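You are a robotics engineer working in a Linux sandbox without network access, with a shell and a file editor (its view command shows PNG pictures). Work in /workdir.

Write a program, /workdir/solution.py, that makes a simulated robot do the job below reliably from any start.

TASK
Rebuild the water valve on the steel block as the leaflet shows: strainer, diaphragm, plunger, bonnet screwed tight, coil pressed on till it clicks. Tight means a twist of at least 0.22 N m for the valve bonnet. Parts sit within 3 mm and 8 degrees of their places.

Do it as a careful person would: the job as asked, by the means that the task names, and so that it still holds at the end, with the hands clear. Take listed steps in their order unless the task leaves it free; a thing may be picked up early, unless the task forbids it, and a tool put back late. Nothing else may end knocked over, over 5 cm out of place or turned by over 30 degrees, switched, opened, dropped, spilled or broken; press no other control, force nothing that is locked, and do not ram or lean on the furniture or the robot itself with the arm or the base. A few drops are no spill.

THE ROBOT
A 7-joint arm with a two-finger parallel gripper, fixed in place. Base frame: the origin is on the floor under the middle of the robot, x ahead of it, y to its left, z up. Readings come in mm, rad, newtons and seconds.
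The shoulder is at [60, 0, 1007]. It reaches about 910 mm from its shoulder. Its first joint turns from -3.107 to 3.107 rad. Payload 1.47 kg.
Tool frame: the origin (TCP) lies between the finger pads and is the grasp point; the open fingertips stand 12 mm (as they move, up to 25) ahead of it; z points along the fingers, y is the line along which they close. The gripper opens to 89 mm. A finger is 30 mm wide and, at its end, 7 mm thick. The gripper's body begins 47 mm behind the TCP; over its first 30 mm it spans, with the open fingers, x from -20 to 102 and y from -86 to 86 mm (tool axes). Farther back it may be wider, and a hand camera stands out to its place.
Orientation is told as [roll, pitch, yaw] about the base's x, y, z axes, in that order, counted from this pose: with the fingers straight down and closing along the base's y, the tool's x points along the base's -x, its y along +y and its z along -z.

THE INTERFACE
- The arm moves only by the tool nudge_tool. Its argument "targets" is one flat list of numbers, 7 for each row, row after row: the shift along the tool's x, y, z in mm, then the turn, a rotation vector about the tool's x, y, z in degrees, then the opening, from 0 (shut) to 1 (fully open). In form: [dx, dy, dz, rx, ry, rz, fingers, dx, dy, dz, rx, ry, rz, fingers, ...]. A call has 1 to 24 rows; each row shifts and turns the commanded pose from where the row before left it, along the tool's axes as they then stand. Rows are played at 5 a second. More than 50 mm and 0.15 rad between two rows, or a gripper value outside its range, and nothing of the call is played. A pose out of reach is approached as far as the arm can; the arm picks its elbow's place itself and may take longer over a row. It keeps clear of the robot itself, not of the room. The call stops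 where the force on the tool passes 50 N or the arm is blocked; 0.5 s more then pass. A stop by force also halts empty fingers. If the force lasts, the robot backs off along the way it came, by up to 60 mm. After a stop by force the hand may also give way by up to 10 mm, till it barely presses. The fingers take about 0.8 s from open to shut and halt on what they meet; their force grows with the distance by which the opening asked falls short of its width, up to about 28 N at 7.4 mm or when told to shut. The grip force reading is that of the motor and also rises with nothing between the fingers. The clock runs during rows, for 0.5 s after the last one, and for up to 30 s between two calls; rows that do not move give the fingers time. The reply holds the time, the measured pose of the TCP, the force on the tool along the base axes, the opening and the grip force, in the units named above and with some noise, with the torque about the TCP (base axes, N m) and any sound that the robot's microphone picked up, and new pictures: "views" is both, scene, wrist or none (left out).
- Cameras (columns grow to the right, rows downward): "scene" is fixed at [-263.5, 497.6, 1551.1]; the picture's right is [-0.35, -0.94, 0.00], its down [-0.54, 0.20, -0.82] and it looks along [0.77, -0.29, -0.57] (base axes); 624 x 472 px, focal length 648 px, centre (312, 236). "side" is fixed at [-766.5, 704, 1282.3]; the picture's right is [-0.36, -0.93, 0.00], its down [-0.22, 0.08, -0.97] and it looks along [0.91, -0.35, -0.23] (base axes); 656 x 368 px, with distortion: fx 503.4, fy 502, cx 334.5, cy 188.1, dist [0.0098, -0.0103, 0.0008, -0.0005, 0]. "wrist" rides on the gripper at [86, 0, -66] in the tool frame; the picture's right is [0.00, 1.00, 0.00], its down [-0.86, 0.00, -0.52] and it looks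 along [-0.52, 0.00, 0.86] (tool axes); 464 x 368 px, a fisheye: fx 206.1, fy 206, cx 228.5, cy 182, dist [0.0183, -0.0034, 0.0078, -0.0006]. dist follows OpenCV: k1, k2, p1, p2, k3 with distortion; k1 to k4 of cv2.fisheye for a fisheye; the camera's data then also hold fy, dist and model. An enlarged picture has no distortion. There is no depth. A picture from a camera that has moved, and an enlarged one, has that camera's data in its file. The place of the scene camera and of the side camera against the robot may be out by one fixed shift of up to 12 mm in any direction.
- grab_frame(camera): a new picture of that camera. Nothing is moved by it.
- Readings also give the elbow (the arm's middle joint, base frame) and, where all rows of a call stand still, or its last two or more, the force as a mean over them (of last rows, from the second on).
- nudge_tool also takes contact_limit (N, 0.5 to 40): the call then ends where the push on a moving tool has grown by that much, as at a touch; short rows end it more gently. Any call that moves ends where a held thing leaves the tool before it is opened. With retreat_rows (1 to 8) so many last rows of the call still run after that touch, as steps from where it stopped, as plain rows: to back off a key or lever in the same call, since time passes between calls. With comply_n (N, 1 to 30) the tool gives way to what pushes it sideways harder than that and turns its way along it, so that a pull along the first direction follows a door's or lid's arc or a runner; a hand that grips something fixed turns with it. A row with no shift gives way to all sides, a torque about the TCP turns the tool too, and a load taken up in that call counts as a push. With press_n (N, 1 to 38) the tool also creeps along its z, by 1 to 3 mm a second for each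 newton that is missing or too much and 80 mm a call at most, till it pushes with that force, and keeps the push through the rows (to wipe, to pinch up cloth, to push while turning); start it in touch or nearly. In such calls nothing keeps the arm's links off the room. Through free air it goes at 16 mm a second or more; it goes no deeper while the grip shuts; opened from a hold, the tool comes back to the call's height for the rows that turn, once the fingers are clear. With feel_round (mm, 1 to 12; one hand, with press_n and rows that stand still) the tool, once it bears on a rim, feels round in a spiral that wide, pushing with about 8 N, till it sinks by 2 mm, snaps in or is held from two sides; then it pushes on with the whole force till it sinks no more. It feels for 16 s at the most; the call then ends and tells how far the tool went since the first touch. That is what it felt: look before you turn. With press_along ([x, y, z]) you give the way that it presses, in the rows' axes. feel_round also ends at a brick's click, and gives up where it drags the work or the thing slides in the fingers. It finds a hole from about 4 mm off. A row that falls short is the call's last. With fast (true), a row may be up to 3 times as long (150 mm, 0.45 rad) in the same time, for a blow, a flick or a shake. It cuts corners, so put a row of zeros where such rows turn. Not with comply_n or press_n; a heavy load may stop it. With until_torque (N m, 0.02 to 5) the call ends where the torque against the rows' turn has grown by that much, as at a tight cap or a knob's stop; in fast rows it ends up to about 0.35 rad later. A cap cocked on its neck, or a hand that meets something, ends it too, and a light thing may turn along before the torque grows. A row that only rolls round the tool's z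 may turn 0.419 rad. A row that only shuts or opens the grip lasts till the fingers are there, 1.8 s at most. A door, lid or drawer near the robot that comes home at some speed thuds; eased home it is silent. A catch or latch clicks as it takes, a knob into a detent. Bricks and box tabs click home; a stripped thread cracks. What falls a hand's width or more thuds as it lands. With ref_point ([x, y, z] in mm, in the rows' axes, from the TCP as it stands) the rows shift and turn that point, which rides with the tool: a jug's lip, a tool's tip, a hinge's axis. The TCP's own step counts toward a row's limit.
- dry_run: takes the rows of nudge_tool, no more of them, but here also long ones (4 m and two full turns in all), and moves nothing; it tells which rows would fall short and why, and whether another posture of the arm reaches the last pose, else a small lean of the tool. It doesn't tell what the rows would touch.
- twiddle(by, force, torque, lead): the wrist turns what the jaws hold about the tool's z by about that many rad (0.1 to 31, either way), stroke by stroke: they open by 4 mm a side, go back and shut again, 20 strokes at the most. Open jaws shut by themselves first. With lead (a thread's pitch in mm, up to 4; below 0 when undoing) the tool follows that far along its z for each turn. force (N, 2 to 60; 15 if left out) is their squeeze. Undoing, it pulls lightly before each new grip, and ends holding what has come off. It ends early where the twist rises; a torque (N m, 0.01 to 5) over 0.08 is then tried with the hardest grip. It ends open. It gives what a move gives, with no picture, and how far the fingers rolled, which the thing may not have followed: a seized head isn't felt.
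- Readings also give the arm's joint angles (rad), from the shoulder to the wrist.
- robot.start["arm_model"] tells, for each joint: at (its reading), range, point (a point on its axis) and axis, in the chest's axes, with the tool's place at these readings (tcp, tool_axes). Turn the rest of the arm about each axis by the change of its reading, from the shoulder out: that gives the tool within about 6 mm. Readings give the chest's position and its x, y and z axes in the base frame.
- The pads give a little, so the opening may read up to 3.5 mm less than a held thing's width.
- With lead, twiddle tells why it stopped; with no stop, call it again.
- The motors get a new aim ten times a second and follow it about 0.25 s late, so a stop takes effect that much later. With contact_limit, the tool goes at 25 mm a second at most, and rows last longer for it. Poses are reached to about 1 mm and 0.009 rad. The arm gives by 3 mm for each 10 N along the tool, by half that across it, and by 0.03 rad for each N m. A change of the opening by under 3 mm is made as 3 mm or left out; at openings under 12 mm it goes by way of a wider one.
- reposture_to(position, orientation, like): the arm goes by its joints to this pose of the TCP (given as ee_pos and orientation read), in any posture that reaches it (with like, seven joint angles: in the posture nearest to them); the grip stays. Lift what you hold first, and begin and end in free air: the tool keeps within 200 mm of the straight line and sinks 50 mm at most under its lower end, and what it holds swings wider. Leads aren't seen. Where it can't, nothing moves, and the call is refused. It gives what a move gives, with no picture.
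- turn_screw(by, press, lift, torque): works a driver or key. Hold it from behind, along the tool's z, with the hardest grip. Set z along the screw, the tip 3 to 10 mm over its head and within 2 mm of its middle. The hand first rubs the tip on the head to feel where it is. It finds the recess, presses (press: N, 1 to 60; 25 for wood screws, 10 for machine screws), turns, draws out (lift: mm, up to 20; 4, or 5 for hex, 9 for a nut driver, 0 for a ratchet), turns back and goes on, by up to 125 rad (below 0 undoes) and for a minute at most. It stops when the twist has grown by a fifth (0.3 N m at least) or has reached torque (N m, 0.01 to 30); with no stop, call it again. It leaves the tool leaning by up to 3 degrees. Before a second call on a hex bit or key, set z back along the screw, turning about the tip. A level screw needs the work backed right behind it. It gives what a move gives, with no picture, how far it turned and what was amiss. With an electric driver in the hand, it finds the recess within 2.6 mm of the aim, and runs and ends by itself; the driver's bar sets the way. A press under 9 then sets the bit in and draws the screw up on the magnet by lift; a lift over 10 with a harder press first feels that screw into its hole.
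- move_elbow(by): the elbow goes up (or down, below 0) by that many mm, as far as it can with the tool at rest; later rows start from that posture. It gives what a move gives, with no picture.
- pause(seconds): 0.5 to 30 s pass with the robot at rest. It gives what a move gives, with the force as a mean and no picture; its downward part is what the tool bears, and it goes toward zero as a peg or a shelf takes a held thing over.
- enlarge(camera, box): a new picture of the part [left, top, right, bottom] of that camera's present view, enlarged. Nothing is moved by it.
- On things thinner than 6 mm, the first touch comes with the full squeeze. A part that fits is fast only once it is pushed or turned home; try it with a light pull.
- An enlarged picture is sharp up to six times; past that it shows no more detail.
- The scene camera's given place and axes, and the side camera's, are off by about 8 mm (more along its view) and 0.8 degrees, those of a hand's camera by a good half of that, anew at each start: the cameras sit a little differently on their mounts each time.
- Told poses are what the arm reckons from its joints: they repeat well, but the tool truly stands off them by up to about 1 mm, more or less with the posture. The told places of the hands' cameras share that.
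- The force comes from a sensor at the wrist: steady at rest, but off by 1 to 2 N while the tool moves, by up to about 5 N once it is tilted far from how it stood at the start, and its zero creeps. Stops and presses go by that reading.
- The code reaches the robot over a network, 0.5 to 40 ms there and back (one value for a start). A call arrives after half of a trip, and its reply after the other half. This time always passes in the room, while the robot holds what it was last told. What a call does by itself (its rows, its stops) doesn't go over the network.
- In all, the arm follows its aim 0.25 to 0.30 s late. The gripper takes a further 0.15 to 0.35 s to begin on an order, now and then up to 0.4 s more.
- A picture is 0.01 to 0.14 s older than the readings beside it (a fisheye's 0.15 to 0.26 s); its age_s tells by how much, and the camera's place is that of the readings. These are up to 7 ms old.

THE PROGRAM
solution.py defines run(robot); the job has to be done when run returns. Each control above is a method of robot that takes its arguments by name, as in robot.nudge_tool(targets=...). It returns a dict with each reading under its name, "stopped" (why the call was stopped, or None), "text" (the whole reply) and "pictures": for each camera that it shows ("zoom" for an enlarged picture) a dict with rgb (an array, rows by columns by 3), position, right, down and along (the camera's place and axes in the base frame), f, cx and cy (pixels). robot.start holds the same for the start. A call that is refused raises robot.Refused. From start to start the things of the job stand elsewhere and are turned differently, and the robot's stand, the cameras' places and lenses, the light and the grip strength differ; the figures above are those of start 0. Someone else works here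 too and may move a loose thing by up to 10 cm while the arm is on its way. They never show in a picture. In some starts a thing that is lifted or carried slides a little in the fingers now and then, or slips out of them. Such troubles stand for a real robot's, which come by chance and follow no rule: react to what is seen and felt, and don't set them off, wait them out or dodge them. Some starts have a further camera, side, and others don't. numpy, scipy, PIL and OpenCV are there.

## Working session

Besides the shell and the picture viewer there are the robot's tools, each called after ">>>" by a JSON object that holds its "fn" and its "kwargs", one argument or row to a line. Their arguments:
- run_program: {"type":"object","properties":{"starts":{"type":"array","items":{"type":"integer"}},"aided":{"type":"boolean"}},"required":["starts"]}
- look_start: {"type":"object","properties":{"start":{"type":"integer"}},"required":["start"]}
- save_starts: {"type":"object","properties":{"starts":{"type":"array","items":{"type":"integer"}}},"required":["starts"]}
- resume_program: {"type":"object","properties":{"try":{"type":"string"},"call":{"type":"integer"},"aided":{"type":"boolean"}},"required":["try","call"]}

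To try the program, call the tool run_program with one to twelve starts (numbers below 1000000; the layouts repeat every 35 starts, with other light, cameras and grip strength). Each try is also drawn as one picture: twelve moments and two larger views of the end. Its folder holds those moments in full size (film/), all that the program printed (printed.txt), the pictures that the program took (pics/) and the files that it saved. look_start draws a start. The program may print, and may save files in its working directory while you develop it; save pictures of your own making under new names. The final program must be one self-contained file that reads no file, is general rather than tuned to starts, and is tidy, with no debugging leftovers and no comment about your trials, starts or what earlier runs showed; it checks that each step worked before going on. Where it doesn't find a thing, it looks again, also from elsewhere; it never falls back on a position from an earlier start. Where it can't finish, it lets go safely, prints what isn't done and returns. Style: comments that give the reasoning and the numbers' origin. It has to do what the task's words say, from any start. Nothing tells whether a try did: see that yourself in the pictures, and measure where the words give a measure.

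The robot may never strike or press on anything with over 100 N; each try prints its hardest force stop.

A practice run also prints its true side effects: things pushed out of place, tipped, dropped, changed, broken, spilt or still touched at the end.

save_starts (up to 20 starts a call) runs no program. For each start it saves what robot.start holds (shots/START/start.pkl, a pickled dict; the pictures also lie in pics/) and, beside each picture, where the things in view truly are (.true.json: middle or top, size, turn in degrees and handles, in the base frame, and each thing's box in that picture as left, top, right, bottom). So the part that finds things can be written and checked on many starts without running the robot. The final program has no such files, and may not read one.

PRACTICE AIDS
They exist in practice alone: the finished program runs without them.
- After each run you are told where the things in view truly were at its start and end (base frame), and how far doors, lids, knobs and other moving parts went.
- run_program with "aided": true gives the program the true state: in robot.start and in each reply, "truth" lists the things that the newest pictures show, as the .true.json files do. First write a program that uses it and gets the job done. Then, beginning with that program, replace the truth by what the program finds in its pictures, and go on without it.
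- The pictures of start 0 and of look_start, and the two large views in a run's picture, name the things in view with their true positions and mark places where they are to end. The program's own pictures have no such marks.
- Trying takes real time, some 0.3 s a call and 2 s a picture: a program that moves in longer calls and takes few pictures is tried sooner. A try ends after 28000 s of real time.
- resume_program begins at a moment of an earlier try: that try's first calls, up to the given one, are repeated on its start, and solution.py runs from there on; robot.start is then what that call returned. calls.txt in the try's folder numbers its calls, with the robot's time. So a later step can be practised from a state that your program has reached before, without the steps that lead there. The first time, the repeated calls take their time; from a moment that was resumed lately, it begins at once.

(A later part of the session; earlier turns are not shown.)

```bash
cd /workdir/src; cat 1_*.py 2_*.py
```

```text
"""Rebuilds the water valve: strainer, diaphragm, plunger, bonnet and coil.

Every thing is a small model made of tubes and boxes. It is found by searching
pictures for the model's edges and measured by fitting those edges. The same
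models keep the hand and the arm clear of everything that is not being handled.

Lengths are in mm, angles in rad, forces in N. A pose is a 4 x 4 matrix, in the
base frame unless its name says otherwise.
"""
from contextlib import suppress
from functools import partial
from itertools import chain, product

import cv2
import numpy as np
from numpy.linalg import inv, norm
from scipy.spatial import cKDTree
from scipy.spatial.transform import Rotation

DEG = np.pi / 180
UP = np.array([0.0, 0.0, 1.0])
FINGERS_DOWN = np.diag([-1.0, 1.0, -1.0])  # the tool's axes at orientation zero


class GiveUp(Exception):
    """The job cannot be finished; the message says why."""


class Upset(Exception):
    """A step went wrong in a way that a fresh look and another go may mend."""


# ---------------------------------------------------------------- poses

def turn(x=0.0, y=0.0, z=0.0):
    """The pose that turns by the rotation vector (x, y, z)."""
    pose = np.eye(4)
    pose[:3, :3] = cv2.Rodrigues(np.array([x, y, z], float))[0]
    return pose


def shift(x=0.0, y=0.0, z=0.0):
    pose = np.eye(4)
    pose[:3, 3] = x, y, z
    return pose


def pose_of(position, axes=np.eye(3)):
    pose = shift(*position)
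    pose[:3, :3] = axes
    return pose


def nudged(six):
    """The pose made of a shift (first three) and a rotation vector (last three)."""
    return shift(*six[:3]) @ turn(*six[3:])


def rotvec(pose):
    return Rotation.from_matrix(pose[:3, :3]).as_rotvec()


def carry(pose, points):
    return points @ pose[:3, :3].T + pose[:3, 3]


def unit(vectors):
    return vectors / np.maximum(norm(vectors, axis=-1, keepdims=True), 1e-9)


def midway(values):
    return (values.min() + values.max()) / 2


def wrap(angle, period=2 * np.pi):
    return (angle + period / 2) % period - period / 2


def heading(vector):
    return np.arctan2(vector[1], vector[0])


def tilt_of(pose):
    """How far the pose's z axis stands from upright."""
    return np.arccos(np.clip(pose[2, 2], -1, 1))


def circle(count):
    return np.arange(count) * 2 * np.pi / count


def grid(reach, step):
    """Level offsets on a square grid that covers +-reach."""
    ticks = np.arange(-reach + step / 2, reach, step)
    return np.array([(x, y, 0.0) for x in ticks for y in ticks])


# ---------------------------------------------------------------- solids

SKIN = 0.25  # a line of sight that grazes a solid by less than this still passes


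def slab_span(start, way, low, high):
    """The stretch of start + t * way that lies between low and high."""
    way = np.where(np.abs(way) < 1e-9, 1e-9, way)
    a, b = (low - start) / way, (high - start) / way
    return np.minimum(a, b), np.maximum(a, b)


class Box:
    def __init__(self, xs, ys, zs):
        self.low, self.high = np.sort(np.array([xs, ys, zs], float), axis=1).T

    def hides(self, points, ways):
        first, last = slab_span(points, ways, self.low + SKIN, self.high - SKIN)
        return np.maximum(first.max(1), 0) < np.minimum(last.min(1), 1)

    def distance(self, points):
        out = np.maximum(self.low - points, points - self.high)
        return norm(np.maximum(out, 0), axis=-1) + np.minimum(out.max(-1), 0)

    def surface(self, step):
        ticks = [np.linspace(a, b, int((b - a) / step) + 2) for a, b in zip(self.low, self.high)]
        points = np.stack(np.meshgrid(*ticks), -1).reshape(-1, 3)
        return points[self.distance(points) > -1e-6]


class Tube:
    """An upright cylinder about (x, 0), hollow if it has a bore."""

    def __init__(self, radius, zs, bore=0.0, x=0.0):
        self.radius, self.zs, self.bore, self.axis = radius, zs, bore, np.array([x, 0.0])

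    def span_within(self, radius, points, ways):
        off, ways = points[:, :2] - self.axis, ways[:, :2]
        square = (ways ** 2).sum(1) + 1e-9
        nearest = -(off * ways).sum(1) / square
        half = np.sqrt(np.maximum(nearest ** 2 - ((off ** 2).sum(1) - radius ** 2) / square, 0))
        return nearest - half, nearest + half

    def hides(self, points, ways):
        first, last = slab_span(points[:, 2], ways[:, 2], self.zs[0] + SKIN, self.zs[1] - SKIN)
        enters, leaves = self.span_within(self.radius - SKIN, points, ways)
        first, last = np.maximum(np.maximum(first, enters), 0), np.minimum(np.minimum(last, leaves), 1)
        if not self.bore:
            return first < last
        enters, leaves = self.span_within(self.bore + SKIN, points, ways)
        return (first < last) & ((first < enters) | (last > leaves))

    def distance(self, points):
        aside = norm(points[..., :2] - self.axis, axis=-1) - self.radius
        along = np.maximum(self.zs[0] - points[..., 2], points[..., 2] - self.zs[1])
        return np.hypot(np.maximum(aside, 0), np.maximum(along, 0)) + np.minimum(np.maximum(aside, along), 0)

    def surface(self, step):
        heights = np.linspace(*self.zs, int((self.zs[1] - self.zs[0]) / step) + 2)
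        return np.vstack([ring(self.radius, z, self.axis[0], step)[:, :3] for z in heights])


# An edge is a table of samples: three columns for a point, three for the edge's direction there.

def ring(radius, z, x=0.0, step=2.0):
    angles = circle(max(16, int(2 * np.pi * radius / step)))
    cos, sin = np.cos(angles), np.sin(angles)
    return np.c_[x + radius * cos, radius * sin, z + 0 * cos, -sin, cos, 0 * cos]


def line(a, b, step=2.0):
    a, b = np.array(a, float), np.array(b, float)
    count = max(2, int(norm(b - a) / step))
    along = (np.arange(count) + 1.0) / (count + 1)  # corners are left out: they have no direction
    return np.c_[a + along[:, None] * (b - a), np.tile(unit(b - a), (count, 1))]


def rectangle(xs, ys, z, step=2.0):
    corners = [(xs[0], ys[0], z), (xs[1], ys[0], z), (xs[1], ys[1], z), (xs[0], ys[1], z)]
    return np.vstack([line(corners[i - 1], corners[i], step) for i in range(4)])


def box_edges(xs, ys, zs):
    posts = [line((x, y, zs[0]), (x, y, zs[1])) for x in xs for y in ys]
    return np.vstack(posts + [rectangle(xs, ys, z) for z in zs])


class Thing:
    """Solids and their visible edges, in the thing's own frame, and where it is (None: not known)."""

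    def __init__(self, name, solids, edges=(), walls=(), pose=None):
        self.name, self.solids, self.walls, self.pose = name, solids, walls, pose
        self.edges = np.vstack([np.zeros((0, 6)), *edges])
        self.squeeze = 1.0  # a soft thing is narrower along its y while it is held
        self.riders = []  # things that sit on it, and so hide the same edges wherever it may have gone

    def hides(self, points, eye, pose=None):
        back = inv(self.pose if pose is None else pose)
        points = carry(back, points)
        ways = carry(back, eye) - points
        return np.any([solid.hides(points, ways) for solid in self.solids], axis=0)

    def distance(self, points):
        points = carry(inv(self.pose), points)
        return np.min([solid.distance(points) for solid in self.solids], axis=0)

    def outline(self, pose, eye, others=()):
        """The edge samples that show from eye, with the two sides of each round wall."""
        own_eye = carry(inv(pose), eye)
        edges = [self.edges]
        for radius, low, high in self.walls:
            spread = np.arccos(min(1.0, radius / max(norm(own_eye[:2]), 1e-6)))
            for angle in heading(own_eye) + spread, heading(own_eye) - spread:
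                x, y = radius * np.cos(angle), radius * np.sin(angle)
                edges.append(line((x, y, low), (x, y, high)))
        edges = np.vstack(edges)
        edges = edges[~self.hides(carry(pose, edges[:, :3]), eye, pose)] * np.tile([1, self.squeeze, 1], 2)
        for other in {*others, *self.riders} - {self}:
            along = pose @ inv(self.pose) @ other.pose if other in self.riders else None
            edges = edges[~other.hides(carry(pose, edges[:, :3]), eye, along)]
        return edges


# ---------------------------------------------------------------- the things
# Sizes are the parts' own, measured in close pictures to about 0.2 mm.

INLET_X, CHAMBER_X = -42.0, 20.0
BOARD_SIZE, BOARD_FLOOR, BOARD_RIM = (200.0, 140.0), 8.0, 14.0


def valve_body():
    """Origin under the middle of the steel block, x towards the outlet, the label at -y."""
    solids = [Box((-85, 85), (-55, 55), (0, 13)), Box((-56, 56), (-28, 28), (13, 15.7)),
              Box((INLET_X, CHAMBER_X), (-10, 10), (15, 36)), Box((CHAMBER_X, 66), (-6, 6), (24, 36)),
              Tube(18, (15, 44), x=CHAMBER_X), Tube(18, (44, 53), 14.3, CHAMBER_X),
              Tube(13, (15, 42), x=INLET_X), Tube(13, (42, 55), 9.5, INLET_X)]
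    edges = [rectangle((-85, 85), (-55, 55), 12.8, 6), rectangle((-42, 42), (-48, -34), 14.2, 4),
             rectangle((-55.9, 55.9), (-27.9, 27.9), 15.7, 5),
             ring(18, 53.2, CHAMBER_X), ring(14.3, 52.7, CHAMBER_X), ring(3.9, 44, CHAMBER_X),
             ring(13, 56, INLET_X), ring(9.5, 54.75, INLET_X), ring(5.9, 42.1, INLET_X)]
    return Thing("valve body", solids, edges)


def parts_board():
    """A tray with a ring-shaped socket on its floor. The ring's edges tell which way round it lies."""
    xs, ys = [(-side / 2, side / 2) for side in BOARD_SIZE]
    rims = [Box((x, x - 4 * np.sign(x)), ys, (0, BOARD_RIM)) for x in xs]
    rims += [Box(xs, (y, y - 4 * np.sign(y)), (0, BOARD_RIM)) for y in ys]
    socket = Box((51.5, 69.5), (-42.5, -24.5), (0, 15))
    edges = [ring(radius, 15, step=1.5) + (60.5, -33.5, 0, 0, 0, 0) for radius in (6, 9)]
    return Thing("board", [Box(xs, ys, (0, BOARD_FLOOR)), *rims, socket], edges)


class Part(Thing):
    """A valve part. Its origin is the middle of its base and z is its axis.

    seat     its origin in the body's frame when it has been put in
    mouth    the height in that frame at which its base can first meet the valve
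    rim      the lowest height in that frame at which its base can be caught on a rim
    grip     from above: (width held, fingertips' height over the base, place on the pads along tool x)
    waists   from the side: (width held, from, to along the axis)
    tips     the angles from upright, in degrees, at which it can also come to rest
    rights   the lean, in degrees, from which it safely rocks upright: at least 10 short of its tipping point
    colour   the name of its colour, and paint lines on the faces that have it
    key      the edges that show its turn about z, and repeat the turn after which it looks the same
    soft     whether it flattens in the grip (to a little over half its width) and springs back
    alike    whether its two ends look nearly alike, although only one way up is right
    """

    def __init__(self, name, solids, edges, walls, seat, mouth, rim, grip, waists, tips, rights,
                 colour=None, paint=(), key=(), repeat=0.0, soft=False, alike=False):
        super().__init__(name, solids, [*edges, *key], walls)
        self.seat, self.mouth, self.rim, self.grip, self.waists = shift(*seat), mouth, rim, grip, waists
        self.tips, self.rights, self.colour, self.soft, self.alike = tips, rights * DEG, colour, soft, alike
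        self.paint, self.key, self.repeat = Thing("paint", solids, paint), Thing("key", solids, key), repeat
        self.skin = np.vstack([solid.surface(4.0) for solid in solids])
        self.height = self.skin[:, 2].max()
        self.size = norm(self.skin - self.height / 2 * UP, axis=1).max()
        self.mirages = []  # places where it seemed to be, but a closer look said no

    def middle(self, pose=None):
        return carry(self.pose if pose is None else pose, self.height / 2 * UP)

    def doubt_at(self, pose):
        """What is taken off a find's share for each time that the part was wrongly seen there."""
        return 0.1 * sum(norm(self.middle(pose) - place) < 10 for place in self.mirages)

    def ways_up(self, pose):
        """The pose, and the same turned end for end if the part could be mistaken for that."""
        return [pose] + [pose @ shift(z=self.height) @ turn(y=np.pi)] * self.alike

    def spins(self, degrees):
        return [turn(z=spin) for spin in np.arange(0, self.repeat or 1e-3, degrees * DEG)]

    def resting(self, pose):
        """The pose moved so that the part's middle is over the origin and it touches the ground there."""
        return shift(*-self.middle(pose)[:2], -carry(pose, self.skin)[:, 2].min()) @ pose

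    def stances(self, tip):
        """The ways to rest on level ground with the axis tipped by so many degrees."""
        lying = 0 < tip < 180
        poses = [self.resting(turn(z=yaw) @ turn(y=tip * DEG) @ spin)
                 for yaw in circle(24 if lying else 1) for spin in self.spins(45 if lying else 20)]
        lowest = min(self.middle(pose)[2] for pose in poses)
        return [pose for pose in poses if self.middle(pose)[2] < lowest + 1]  # it does not balance on its key


def valve_parts():
    """In the leaflet's order. Tab along the body, terminal away from the label: both are yaw 0."""
    tab = (-7.4, 7.4), (-1.95, 1.95), (12.9, 26.4)
    terminal = (-8.9, 8.9), (13, 21.9), (8.1, 23.8)
    pins = [Box((x - 0.4, x + 0.4), (21.9, 28), (13.5, 18.4)) for x in (-5, 5)]
    pin_edges = [line((x, *a), (x, *b), 2.5) for x in (-5.4, -4.6, 4.6, 5.4)
                 for a, b in (((22, 13.5), (28, 13.5)), ((28, 13.5), (28, 18.4)), ((28, 18.4), (22, 18.4)))]
    tab_lines = [line((-6, y, z), (6, y, z), 1) for y, z in ((0, 26.4), *product((-1.95, 1.95), (17, 23)))]
    strainer = Part(
        "strainer", [Tube(9.1, (0, 12.9)), Box(*tab)],
        [ring(9.1, z) for z in (1.15, 2.8, 10.7, 12.9)], [(9.1, 1, 12.9)],
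        seat=(INLET_X, 0, 42), mouth=56, rim=51, grip=(3.9, 16.5, 5), waists=[(18.2, 1, 12.9)],
        tips=(90, 116), rights=35, colour="blue", paint=tab_lines, key=[box_edges(*tab)], repeat=np.pi)
    diaphragm = Part(
        "diaphragm", [Tube(14, (0, 3.2)), Tube(8, (3, 12.5)), Tube(8, (12.5, 19.5), 5.6)],
        [ring(14, 3), ring(8, 4.1), ring(8, 20.1), ring(5.55, 18.9)], [(8, 4.1, 20)],
        seat=(CHAMBER_X, 0, 44), mouth=54, rim=51, grip=(16, 12.5, 4), waists=[(16, 4, 20), (28, 0, 3.2)],
        tips=(110, 180), rights=48, colour="black", paint=[ring(11, 0), ring(11, 3.2)], soft=True)
    plunger = Part(
        "plunger", [Tube(5, (1.2, 26.8)), Tube(3.8, (0, 28))],
        [ring(5, z, step=1.5) for z in (1.2, 13.2, 14.8, 26.8)] + [ring(3.8, z) for z in (0, 28)], [(5, 1.2, 26.8)],
        seat=(CHAMBER_X, 0, 57), mouth=64, rim=63, grip=(10, 13, 5), waists=[(10, 1, 26.8)],
        tips=(90,), rights=10)
    bonnet = Part(
        "bonnet", [Tube(22.7, (0, 19), 19), Tube(22.7, (12, 19)), Tube(13, (19, 23)), Tube(7.5, (23, 54.5)),
                   Tube(5.9, (54, 56))],
        [ring(23, 0.3), ring(23, 19.1), ring(13, 23.1), ring(13, 20.1), ring(7.5, 23.1), ring(7.5, 54.5),
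         ring(5.9, 56)], [(23, 0.5, 19), (7.5, 23, 54.5)],
        seat=(CHAMBER_X, 0, 51), mouth=86, rim=54, grip=(46, 8, 0), waists=[(15, 24, 54.5)],
        tips=(90, 113), rights=20)
    coil = Part(
        "coil", [Tube(16, (0.8, 27.2), 9.5), Tube(15.2, (0, 2), 9.5), Tube(15.2, (1.5, 28), 8), Box(*terminal), *pins],
        [ring(16, z) for z in (0.85, 2.85, 25.15, 27.15)] + [ring(9.5, 0), ring(8, 1.5), ring(8, 28)], [(16, 1, 27)],
        seat=(CHAMBER_X, 0, 67.8), mouth=100, rim=75, grip=(32, 9, 0), waists=[(32, 1, 27)],
        tips=(90, 180), rights=28, colour="red", paint=[ring(12.5, 0), ring(12.5, 28)],
        key=[box_edges(*terminal), *pin_edges], repeat=2 * np.pi, alike=True)
    return [strainer, diaphragm, plunger, bonnet, coil]


FULL_OPENING = 88.7
EMPTY = 1.2  # shut fingers with nothing between them read less than this
PAD_HALF = 15.0
CAMERA_AT = np.array([86.0, 0.0, -66.0])


def fingertip(opening):
    """How far the tips stand ahead of the TCP: 55 mm links carry them, 12 mm open and 25 mm shut."""
    return np.sqrt(55 ** 2 - (opening / 2 - 8.9) ** 2) - 30


def finger_boxes(opening):
    """Each finger's pad, its backing, and the link that rises outward from it."""
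    boxes, tip = [], fingertip(opening)
    for side in -1, 1:
        for half, inner, outer, front, back in ((PAD_HALF, 0, 7, 0, 40), (8, 7, 13.5, 9, 50),
                                                (14, 0, 22, 40, 75), (6, 20, 36, 48, 95), (6, 36, 51, 57, 100)):
            ys = side * (opening / 2 + inner), side * (opening / 2 + outer)
            boxes.append(Box((-half, half), ys, (tip - back, tip - front)))
    return boxes


# The gripper's body and flange, the box on its back, the camera and the camera's strut.
HAND_BOXES = [Box((-26, 26), (-52, 52), (-85, -47)), Box((-38, 38), (-53, 53), (-200, -85)),
              Box((-56, -30), (-17, 17), (-120, -83)), Box((74, 108), (-13, 13), (-99, -66)),
              Box((38, 76), (-7, 7), (-128, -90))]
HAND_SKIN = np.vstack([box.surface(22.0) for box in HAND_BOXES])


def fingers_at(tool, opening):
    """What the hand's camera sees of the hand, with the edges of the fingertips that stand out against the table."""
    tip, edges = fingertip(opening), []
    for side in -1, 1:
        inner, outer = side * opening / 2, side * (opening / 2 + 7)
        corners = [(-PAD_HALF, inner, tip - 25), (-PAD_HALF, inner, tip), (PAD_HALF, inner, tip),
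                   (PAD_HALF, outer, tip), (PAD_HALF, outer, tip - 8)]
        edges += [line(a, b, 1) for a, b in zip(corners, corners[1:])]
    return Thing("fingers", finger_boxes(opening) + HAND_BOXES[:1], edges, pose=tool)


def hand_skin(opening):
    return np.vstack([HAND_SKIN] + [box.surface(7.0 if i % 5 < 2 else 14.0)
                                    for i, box in enumerate(finger_boxes(opening))])
```

```bash
cd /workdir/src; cat 3_*.py
```

```text
# ---------------------------------------------------------------- pictures

EDGE_BINS = 8


class View:
    """A picture with its camera.

    mend is the hand camera's mounting error, shared by all its views and filled in by the
    calibration; fingers are what stood in the way when the picture was taken.
    """

    def __init__(self, picture, mend=np.eye(4), fingers=None):
        self.rgb, self.mend, self.fingers = picture["rgb"], mend, [fingers] if fingers else []
        u, _, vt = np.linalg.svd(np.array([picture["right"], picture["down"], picture["along"]], float).T)
        self.told = pose_of(picture["position"], u @ vt)
        self.focal = np.array([picture["f"], picture.get("fy", picture["f"])])
        self.centre = np.array([picture["cx"], picture["cy"]]) - 0.5  # told from the pixel's corner
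        self.fisheye = np.array(picture["dist"]) if picture.get("model") == "fisheye" else None
        self.size = np.array(self.rgb.shape[1::-1])
        smooth = cv2.GaussianBlur(self.rgb.astype(np.float32), (0, 0), 0.8)
        self.slopes = [cv2.Sobel(smooth, -1, dx, 1 - dx, scale=1 / 8) for dx in (1, 0)]
        self.steepness = np.sqrt((self.slopes[0] ** 2 + self.slopes[1] ** 2).sum(2))
        self.grain = max(float(np.percentile(self.steepness, 35)), 0.6)  # most of a picture is blank

    @property
    def camera(self):
        return self.told @ self.mend

    @property
    def eye(self):
        return self.camera[:3, 3]

    def bend(self, angle):
        return 1 + np.polyval(np.r_[self.fisheye[::-1], 0], angle ** 2)

    def project(self, points, camera=None):
        seen = carry(inv(self.camera if camera is None else camera), points)
        if self.fisheye is None:
            return seen[..., :2] / np.maximum(seen[..., 2:], 1.0) * self.focal + self.centre
        aside = norm(seen[..., :2], axis=-1, keepdims=True) + 1e-9
        angle = np.arctan2(aside, seen[..., 2:])
        return seen[..., :2] / aside * angle * self.bend(angle) * self.focal + self.centre

    def rays(self, pixels):
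        flat = (np.asarray(pixels, float) - self.centre) / self.focal
        aside = norm(flat, axis=-1, keepdims=True) + 1e-9
        angle = np.arctan(aside) if self.fisheye is None else aside / self.bend(aside / self.bend(aside))
        return np.concatenate([flat / aside * np.sin(angle), np.cos(angle)], -1) @ self.camera[:3, :3].T

    def on_level(self, pixels, height):
        rays = self.rays(pixels)
        return self.eye + rays * (height - self.eye[2]) / np.minimum(rays[..., 2:], -0.05)

    def inside(self, pixels, margin=3):
        return ((pixels >= margin) & (pixels < self.size - 1 - margin)).all(-1)

    def read(self, image, pixels):
        """The values of an image of this picture's size at the pixels."""
        u, v = np.clip(pixels, 0, self.size - 1).astype(int).T
        return image[v, u]

    def scale(self, point):
        """Pixels to the mm around a point."""
        pixels = self.project(np.array([point, point + self.camera[:3, 0]]))
        return norm(pixels[1] - pixels[0])

    def traced(self, thing, pose, others=()):
        """A thing's visible edge points (own frame), their pixels, and the edges' normals there."""
        edges = thing.outline(pose, self.eye, [*others, *self.fingers])
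        pixels = self.project(carry(pose, edges[:, :3]))
        along = unit(self.project(carry(pose, edges[:, :3] + 0.1 * edges[:, 3:])) - pixels)
        return edges[:, :3], pixels, along[:, ::-1] * (1, -1)

    def slope(self, pixels, ways):
        """The colour's steepness at rows of pixels, each row along its own way."""
        pixels = pixels.astype(np.float32)
        gx, gy = [cv2.remap(s, pixels, None, cv2.INTER_CUBIC) for s in self.slopes]
        return norm(gx * ways[:, None, :1] + gy * ways[:, None, 1:], axis=2)

    def edge_maps(self, slack):
        """For each of EDGE_BINS directions: how well an edge of it shows within slack pixels, 0 to 1.

        Part of the mean over all directions is taken off, or clutter would match everything.
        """
        strength = np.minimum(self.steepness / (8 * self.grain), 1) * (self.steepness > 2.5 * self.grain)
        kernel = cv2.getStructuringElement(cv2.MORPH_ELLIPSE, (2 * int(slack) + 1,) * 2)
        maps = []
        for angle in circle(EDGE_BINS) / 2:
            share = norm(self.slopes[0] * np.cos(angle) + self.slopes[1] * np.sin(angle), axis=2)
            share /= self.steepness + 1e-6
            maps.append(cv2.dilate((strength * share ** 8).astype(np.float32), kernel))
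        maps = np.array([cv2.GaussianBlur(m, (0, 0), 0.3 + slack / 3) for m in maps])
        return maps - 0.5 * maps.mean(0)

    def colour(self, name):
        """Where the picture has this colour, once its bright greys (the table) are made white."""
        rgb = cv2.GaussianBlur(self.rgb.astype(np.float32), (0, 0), 0.7) + 4
        light = rgb.mean(2)
        greys = (np.ptp(rgb, axis=2) < 0.3 * light) & (light > 30)
        bright = greys & (light >= np.percentile(light[greys], 70)) if greys.any() else light > 0
        r, g, b = np.moveaxis(rgb / np.median(rgb[bright], axis=0), 2, 0)
        return {"wood": (b < 0.68 * r) & (g > 0.5 * r) & (g < 0.88 * r) & (b < 0.9 * g) & (r > 0.2),
                "red": (g < 0.48 * r) & (b < 0.52 * r) & (r > 0.2),
                "blue": (r < 0.55 * b) & (g < 0.85 * b) & (b > 0.25),
                "black": np.maximum(np.maximum(r, g), b) < 0.33}[name]


def search(view, thing, stances, cells, reach, step, others=(), plane=np.eye(3)):
    """Tries a thing at every grid point within reach of each cell, in each stance.

    The grid is level, or spanned by the first two rows of plane. Returns (score, pose) for the
    best try of each cell, the best first. What shows of the thing is worked out once a cell,
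    as it hardly changes within one.
    """
    if not len(cells):
        return []
    maps = view.edge_maps(max(1.0, 0.6 * step * view.scale(np.mean(cells, axis=0))))
    offsets, found = grid(reach, step) @ plane, []
    for cell in cells:
        tries = []
        for stance in stances:
            pose = shift(*cell) @ stance
            points, _, normals = view.traced(thing, pose, others)
            if len(points) < 20:
                continue
            some = np.linspace(0, len(points) - 1, min(len(points), 90)).astype(int)
            bins = np.round(np.arctan2(normals[some, 1], normals[some, 0]) * EDGE_BINS / np.pi).astype(int)
            pixels = view.project(carry(pose, points[some]) + offsets[:, None])
            u, v = np.moveaxis(np.clip(np.round(pixels), 0, view.size - 1).astype(int), 2, 0)
            scores = (maps[bins % EDGE_BINS, v, u] * view.inside(pixels)).mean(1)
            tries.append((scores.max(), shift(*offsets[scores.argmax()]) @ pose))
        found += sorted(tries, key=lambda entry: -entry[0])[:1]
    return sorted(found, key=lambda entry: -entry[0])


class Match:
    """The picture's edges that lie nearest to a thing's, within reach pixels."""

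    def __init__(self, view, thing, pose, reach, others=()):
        points, pixels, normals = view.traced(thing, pose, others)
        shown = view.inside(pixels)
        self.view, self.points, self.pixels, self.normals = view, points[shown], pixels[shown], normals[shown]
        self.sought = self.normals
        if not shown.any():
            return
        steps = np.arange(-np.ceil(reach) - 0.5, np.ceil(reach) + 0.6, 0.5)
        probes = self.pixels[:, None] + self.normals[:, None] * steps[:, None]
        across, along = view.slope(probes, self.normals), view.slope(probes, self.normals[:, ::-1] * (1, -1))
        here = across[:, 1:-1]
        peaks = (here > across[:, :-2]) & (here >= across[:, 2:])
        peaks &= (here > 2.5 * view.grain) & (here > 1.8 * along[:, 1:-1])
        worth = peaks * np.sqrt(here) * np.exp(-(steps[1:-1] / reach) ** 2)
        rows, best = np.arange(len(worth)), worth.argmax(1) + 1
        before, top, after = (across[rows, best + k] for k in (-1, 0, 1))
        offsets = steps[best] + 0.25 * (before - after) / np.minimum(before - 2 * top + after, -1e-6)
        hit = worth.max(1) > 0
        self.pixels = (self.pixels + self.normals * offsets[:, None])[hit]
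        self.points, self.normals = self.points[hit], self.normals[hit]

    def misses(self, pose, camera_change=np.eye(4)):
        pixels = self.view.project(carry(pose, self.points), self.view.camera @ camera_change)
        return ((pixels - self.pixels) * self.normals).sum(1)


def evidence(view, thing, pose, others, miss):
    """The count of edge samples found within 0.4 mm, less `miss` for each one that is not.

    Unlike a share, this does not favour a pose that hides its telling edges and so misses nothing.
    """
    match = Match(view, thing, pose, max(1.5, 0.4 * view.scale(pose[:3, 3])), others)
    return len(match.points) - miss * (len(match.sought) - len(match.points))


def adjust(misses, doubt, start, noise):
    """Robust least squares for a few unknowns, each expected within its doubt of zero."""
    values = np.array(start, float)
    for _ in range(4):
        now = misses(values)
        slopes = np.array([misses(values + 1e-3 * d) - now for d in np.diag(doubt)]).T * 1e3
        # Neighbouring edge samples err together, so four of them count as one.
        weights = 0.25 / (noise ** 2 + now ** 2)
        normal = slopes.T @ (slopes * weights[:, None]) + np.eye(len(values))
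        values -= doubt * np.linalg.solve(normal, slopes.T @ (weights * now) + values / doubt)
    return values


def fit(views, thing, guess, doubt, reach, others=(), about=None):
    """Fits a thing's edges, which lie within reach mm of the guess.

    doubt tells how far the guess may be out along and round the axes of the frame `about`
    (the thing's own if left out). Returns the pose and the share of its edges that show there.
    """
    about = guess if about is None else about
    doubt, inner = np.maximum(doubt, 1e-4), inv(about) @ guess
    scales = [view.scale(guess[:3, 3]) for view in views]

    def posed(six):
        return about @ nudged(six) @ inner

    six, fine = np.zeros(6), 0.3 if len(views) == 1 else 0.5  # the arm's error differs from view to view
    for mm in *np.geomspace(reach, fine + 0.05, 5), fine + 0.05:
        reaches = [max(1.5, mm * scale) for scale in scales]
        matches = [Match(view, thing, posed(six), px, others) for view, px in zip(views, reaches)]
        if sum(len(match.points) for match in matches) < 12:
            return guess, 0.0
        six = adjust(lambda v: np.concatenate([m.misses(posed(v)) for m in matches]), doubt, six,
                     max(0.5, np.mean(reaches) / 3))
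    # The share is that of the direction in which it is lowest: one long straight edge proves nothing.
    found = np.vstack([m.normals[np.abs(m.misses(posed(six))) < max(0.8, fine * scale)]
                       for m, scale in zip(matches, scales)])
    sought = np.vstack([match.sought for match in matches])
    shares = np.linalg.eigvals(np.linalg.solve(sought.T @ sought + 2 * np.eye(2), found.T @ found))
    return posed(six), shares.real.min()


def crossing(eyes, points):
    """The point nearest to the lines of sight from each eye through its point."""
    across = [np.eye(3) - np.outer(way, way) for way in unit(np.subtract(points, eyes))]
    return np.linalg.solve(sum(across), sum(a @ eye for a, eye in zip(across, eyes)))


def find_board(view, height=None):
    """The board's pose from its wooden outline, or None. Its known size tells its height if that is not given."""
    wood = cv2.morphologyEx(view.colour("wood").astype(np.uint8), cv2.MORPH_OPEN, np.ones((2, 2)))
    wood = cv2.morphologyEx(wood, cv2.MORPH_CLOSE, np.ones((3, 3)))
    best, least = None, 0.15
    for contour in cv2.findContours(wood, cv2.RETR_EXTERNAL, cv2.CHAIN_APPROX_NONE)[0]:
        pixels = contour[:, 0].astype(float)
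        if cv2.contourArea(contour) < 600 or not view.inside(pixels, 1).all():
            continue
        level = view.eye[2] - 500 if height is None else height + BOARD_RIM - 3
        outline = view.on_level(pixels, level)[:, :2].astype(np.float32)
        middle, sides, angle = cv2.minAreaRect(outline)
        ratios = np.sort(sides)[::-1] / BOARD_SIZE
        top = np.r_[middle, level]
        if height is None:
            top, ratios = view.eye + (top - view.eye) / ratios.mean(), ratios / ratios.mean()
        # A wrong shape, ragged corners and a hollow outline all count against a patch.
        area = sides[0] * sides[1]
        fault = np.abs(ratios - 1).max() + 0.6 * (1 - cv2.contourArea(cv2.convexHull(outline)) / area)
        fault += 0.2 * (1 - cv2.contourArea(outline) / area)
        if fault < least:
            yaw = (angle + 90 * (sides[0] < sides[1])) * DEG
            best, least = shift(*top - (BOARD_RIM - 3) * UP) @ turn(z=yaw), fault
    return best


def patches(view, pixels):
    """The 9 x 9 grey values round each of the rows of pixels, scaled so that a dot product tells likeness."""
    spots = pixels.astype(np.float32)[:, :, None] + grid(4.5, 1)[:, :2].astype(np.float32)
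    grey = cv2.remap(view.rgb.mean(2, dtype=np.float32), spots.reshape(len(spots), -1, 2), None, cv2.INTER_LINEAR)
    grey = grey.reshape(spots.shape[:3])
    return unit(grey - grey.mean(2, keepdims=True))


def stereo_points(first, second):
    """Corners of the first view, each placed along its ray where the second view clearly shows it too."""
    corners = cv2.goodFeaturesToTrack(cv2.cvtColor(first.rgb, cv2.COLOR_RGB2GRAY), 1200, 0.01, 3)
    nearness, points = np.linspace(1 / 2000, 1 / 80, 170), [np.zeros((0, 3))]  # steps of half a pixel
    for here in np.array_split(corners, len(corners) // 100 + 1) if corners is not None else []:
        tries = first.eye + first.rays(here) / nearness[:, None]
        likeness = (patches(first, here) * patches(second, second.project(tries))).sum(2)
        rows, best = np.arange(len(here)), likeness[:, 1:-1].argmax(1) + 1
        before, top, after = (likeness[rows, best + k] for k in (-1, 0, 1))
        rival = np.where(np.abs(np.arange(len(nearness)) - best[:, None]) > 4, likeness, 0).max(1)
        best = best + 0.5 * np.clip((before - after) / np.minimum(before - 2 * top + after, -1e-6), -1, 1)
        depth = 1 / np.interp(best, np.arange(len(nearness)), nearness)
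        clear = (top > 0.88) & (1 - rival > 2.5 * (1 - top))
        points.append((first.eye + first.rays(here[:, 0]) * depth[:, None])[clear])
    points = np.vstack(points)
    return points[~np.any([f.hides(points, view.eye) for view in (first, second) for f in view.fingers], axis=0)]


def leaning_sheet(points, table, eye):
    """The leaflet as a thick slab behind the plane that most of the raised corners share, or None."""
    random, best = np.random.default_rng(0), np.zeros(len(points), bool)
    high = points[:, 2] > table + 75  # lower ones may belong to the valve or its parts
    for _ in range(300 * (high.sum() >= 12)):
        a, b, c = random.choice(points[high], 3, replace=False)
        normal = unit(np.cross(b - a, c - a))
        near = np.abs((points - a) @ normal) < 5
        # Its stand leans it at about 60 degrees.
        if 0.3 < abs(normal[2]) < 0.7 and near.sum() + near[high].sum() > best.sum() + best[high].sum():
            best = near
    if best.sum() < 25 or best[high].sum() < 12:
        return None
    middle = points[best].mean(0)
    normal = np.linalg.svd(points[best] - middle, full_matrices=False)[2][2]
    normal *= np.sign(normal[2])
    level = unit(np.cross(UP, normal))
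    slope = np.cross(normal, level)
    pose = pose_of(middle - slope * (middle[2] - table) / slope[2], np.c_[level, slope, normal])
    along = carry(inv(pose), points[best])[:, 0]
    along = along[np.abs(along - np.median(along)) < 400]
    # It is an A3 sheet whose print ends within 20 mm of its edges. An end close to the camera was
    # seen whole; at a far end the rest of the 420 mm may be hidden. 130 mm behind it take in its stand.
    ends = np.array([along.min(), along.max()])
    seen = np.abs(ends - carry(inv(pose), eye)[0]) < 150
    ends += np.where(seen & ~seen[::-1], 20, max(20, 400 - np.ptp(ends))) * (-1, 1)
    return Thing("leaflet", [Box(ends, (0, 310), (-130, 3))], pose=pose)
```

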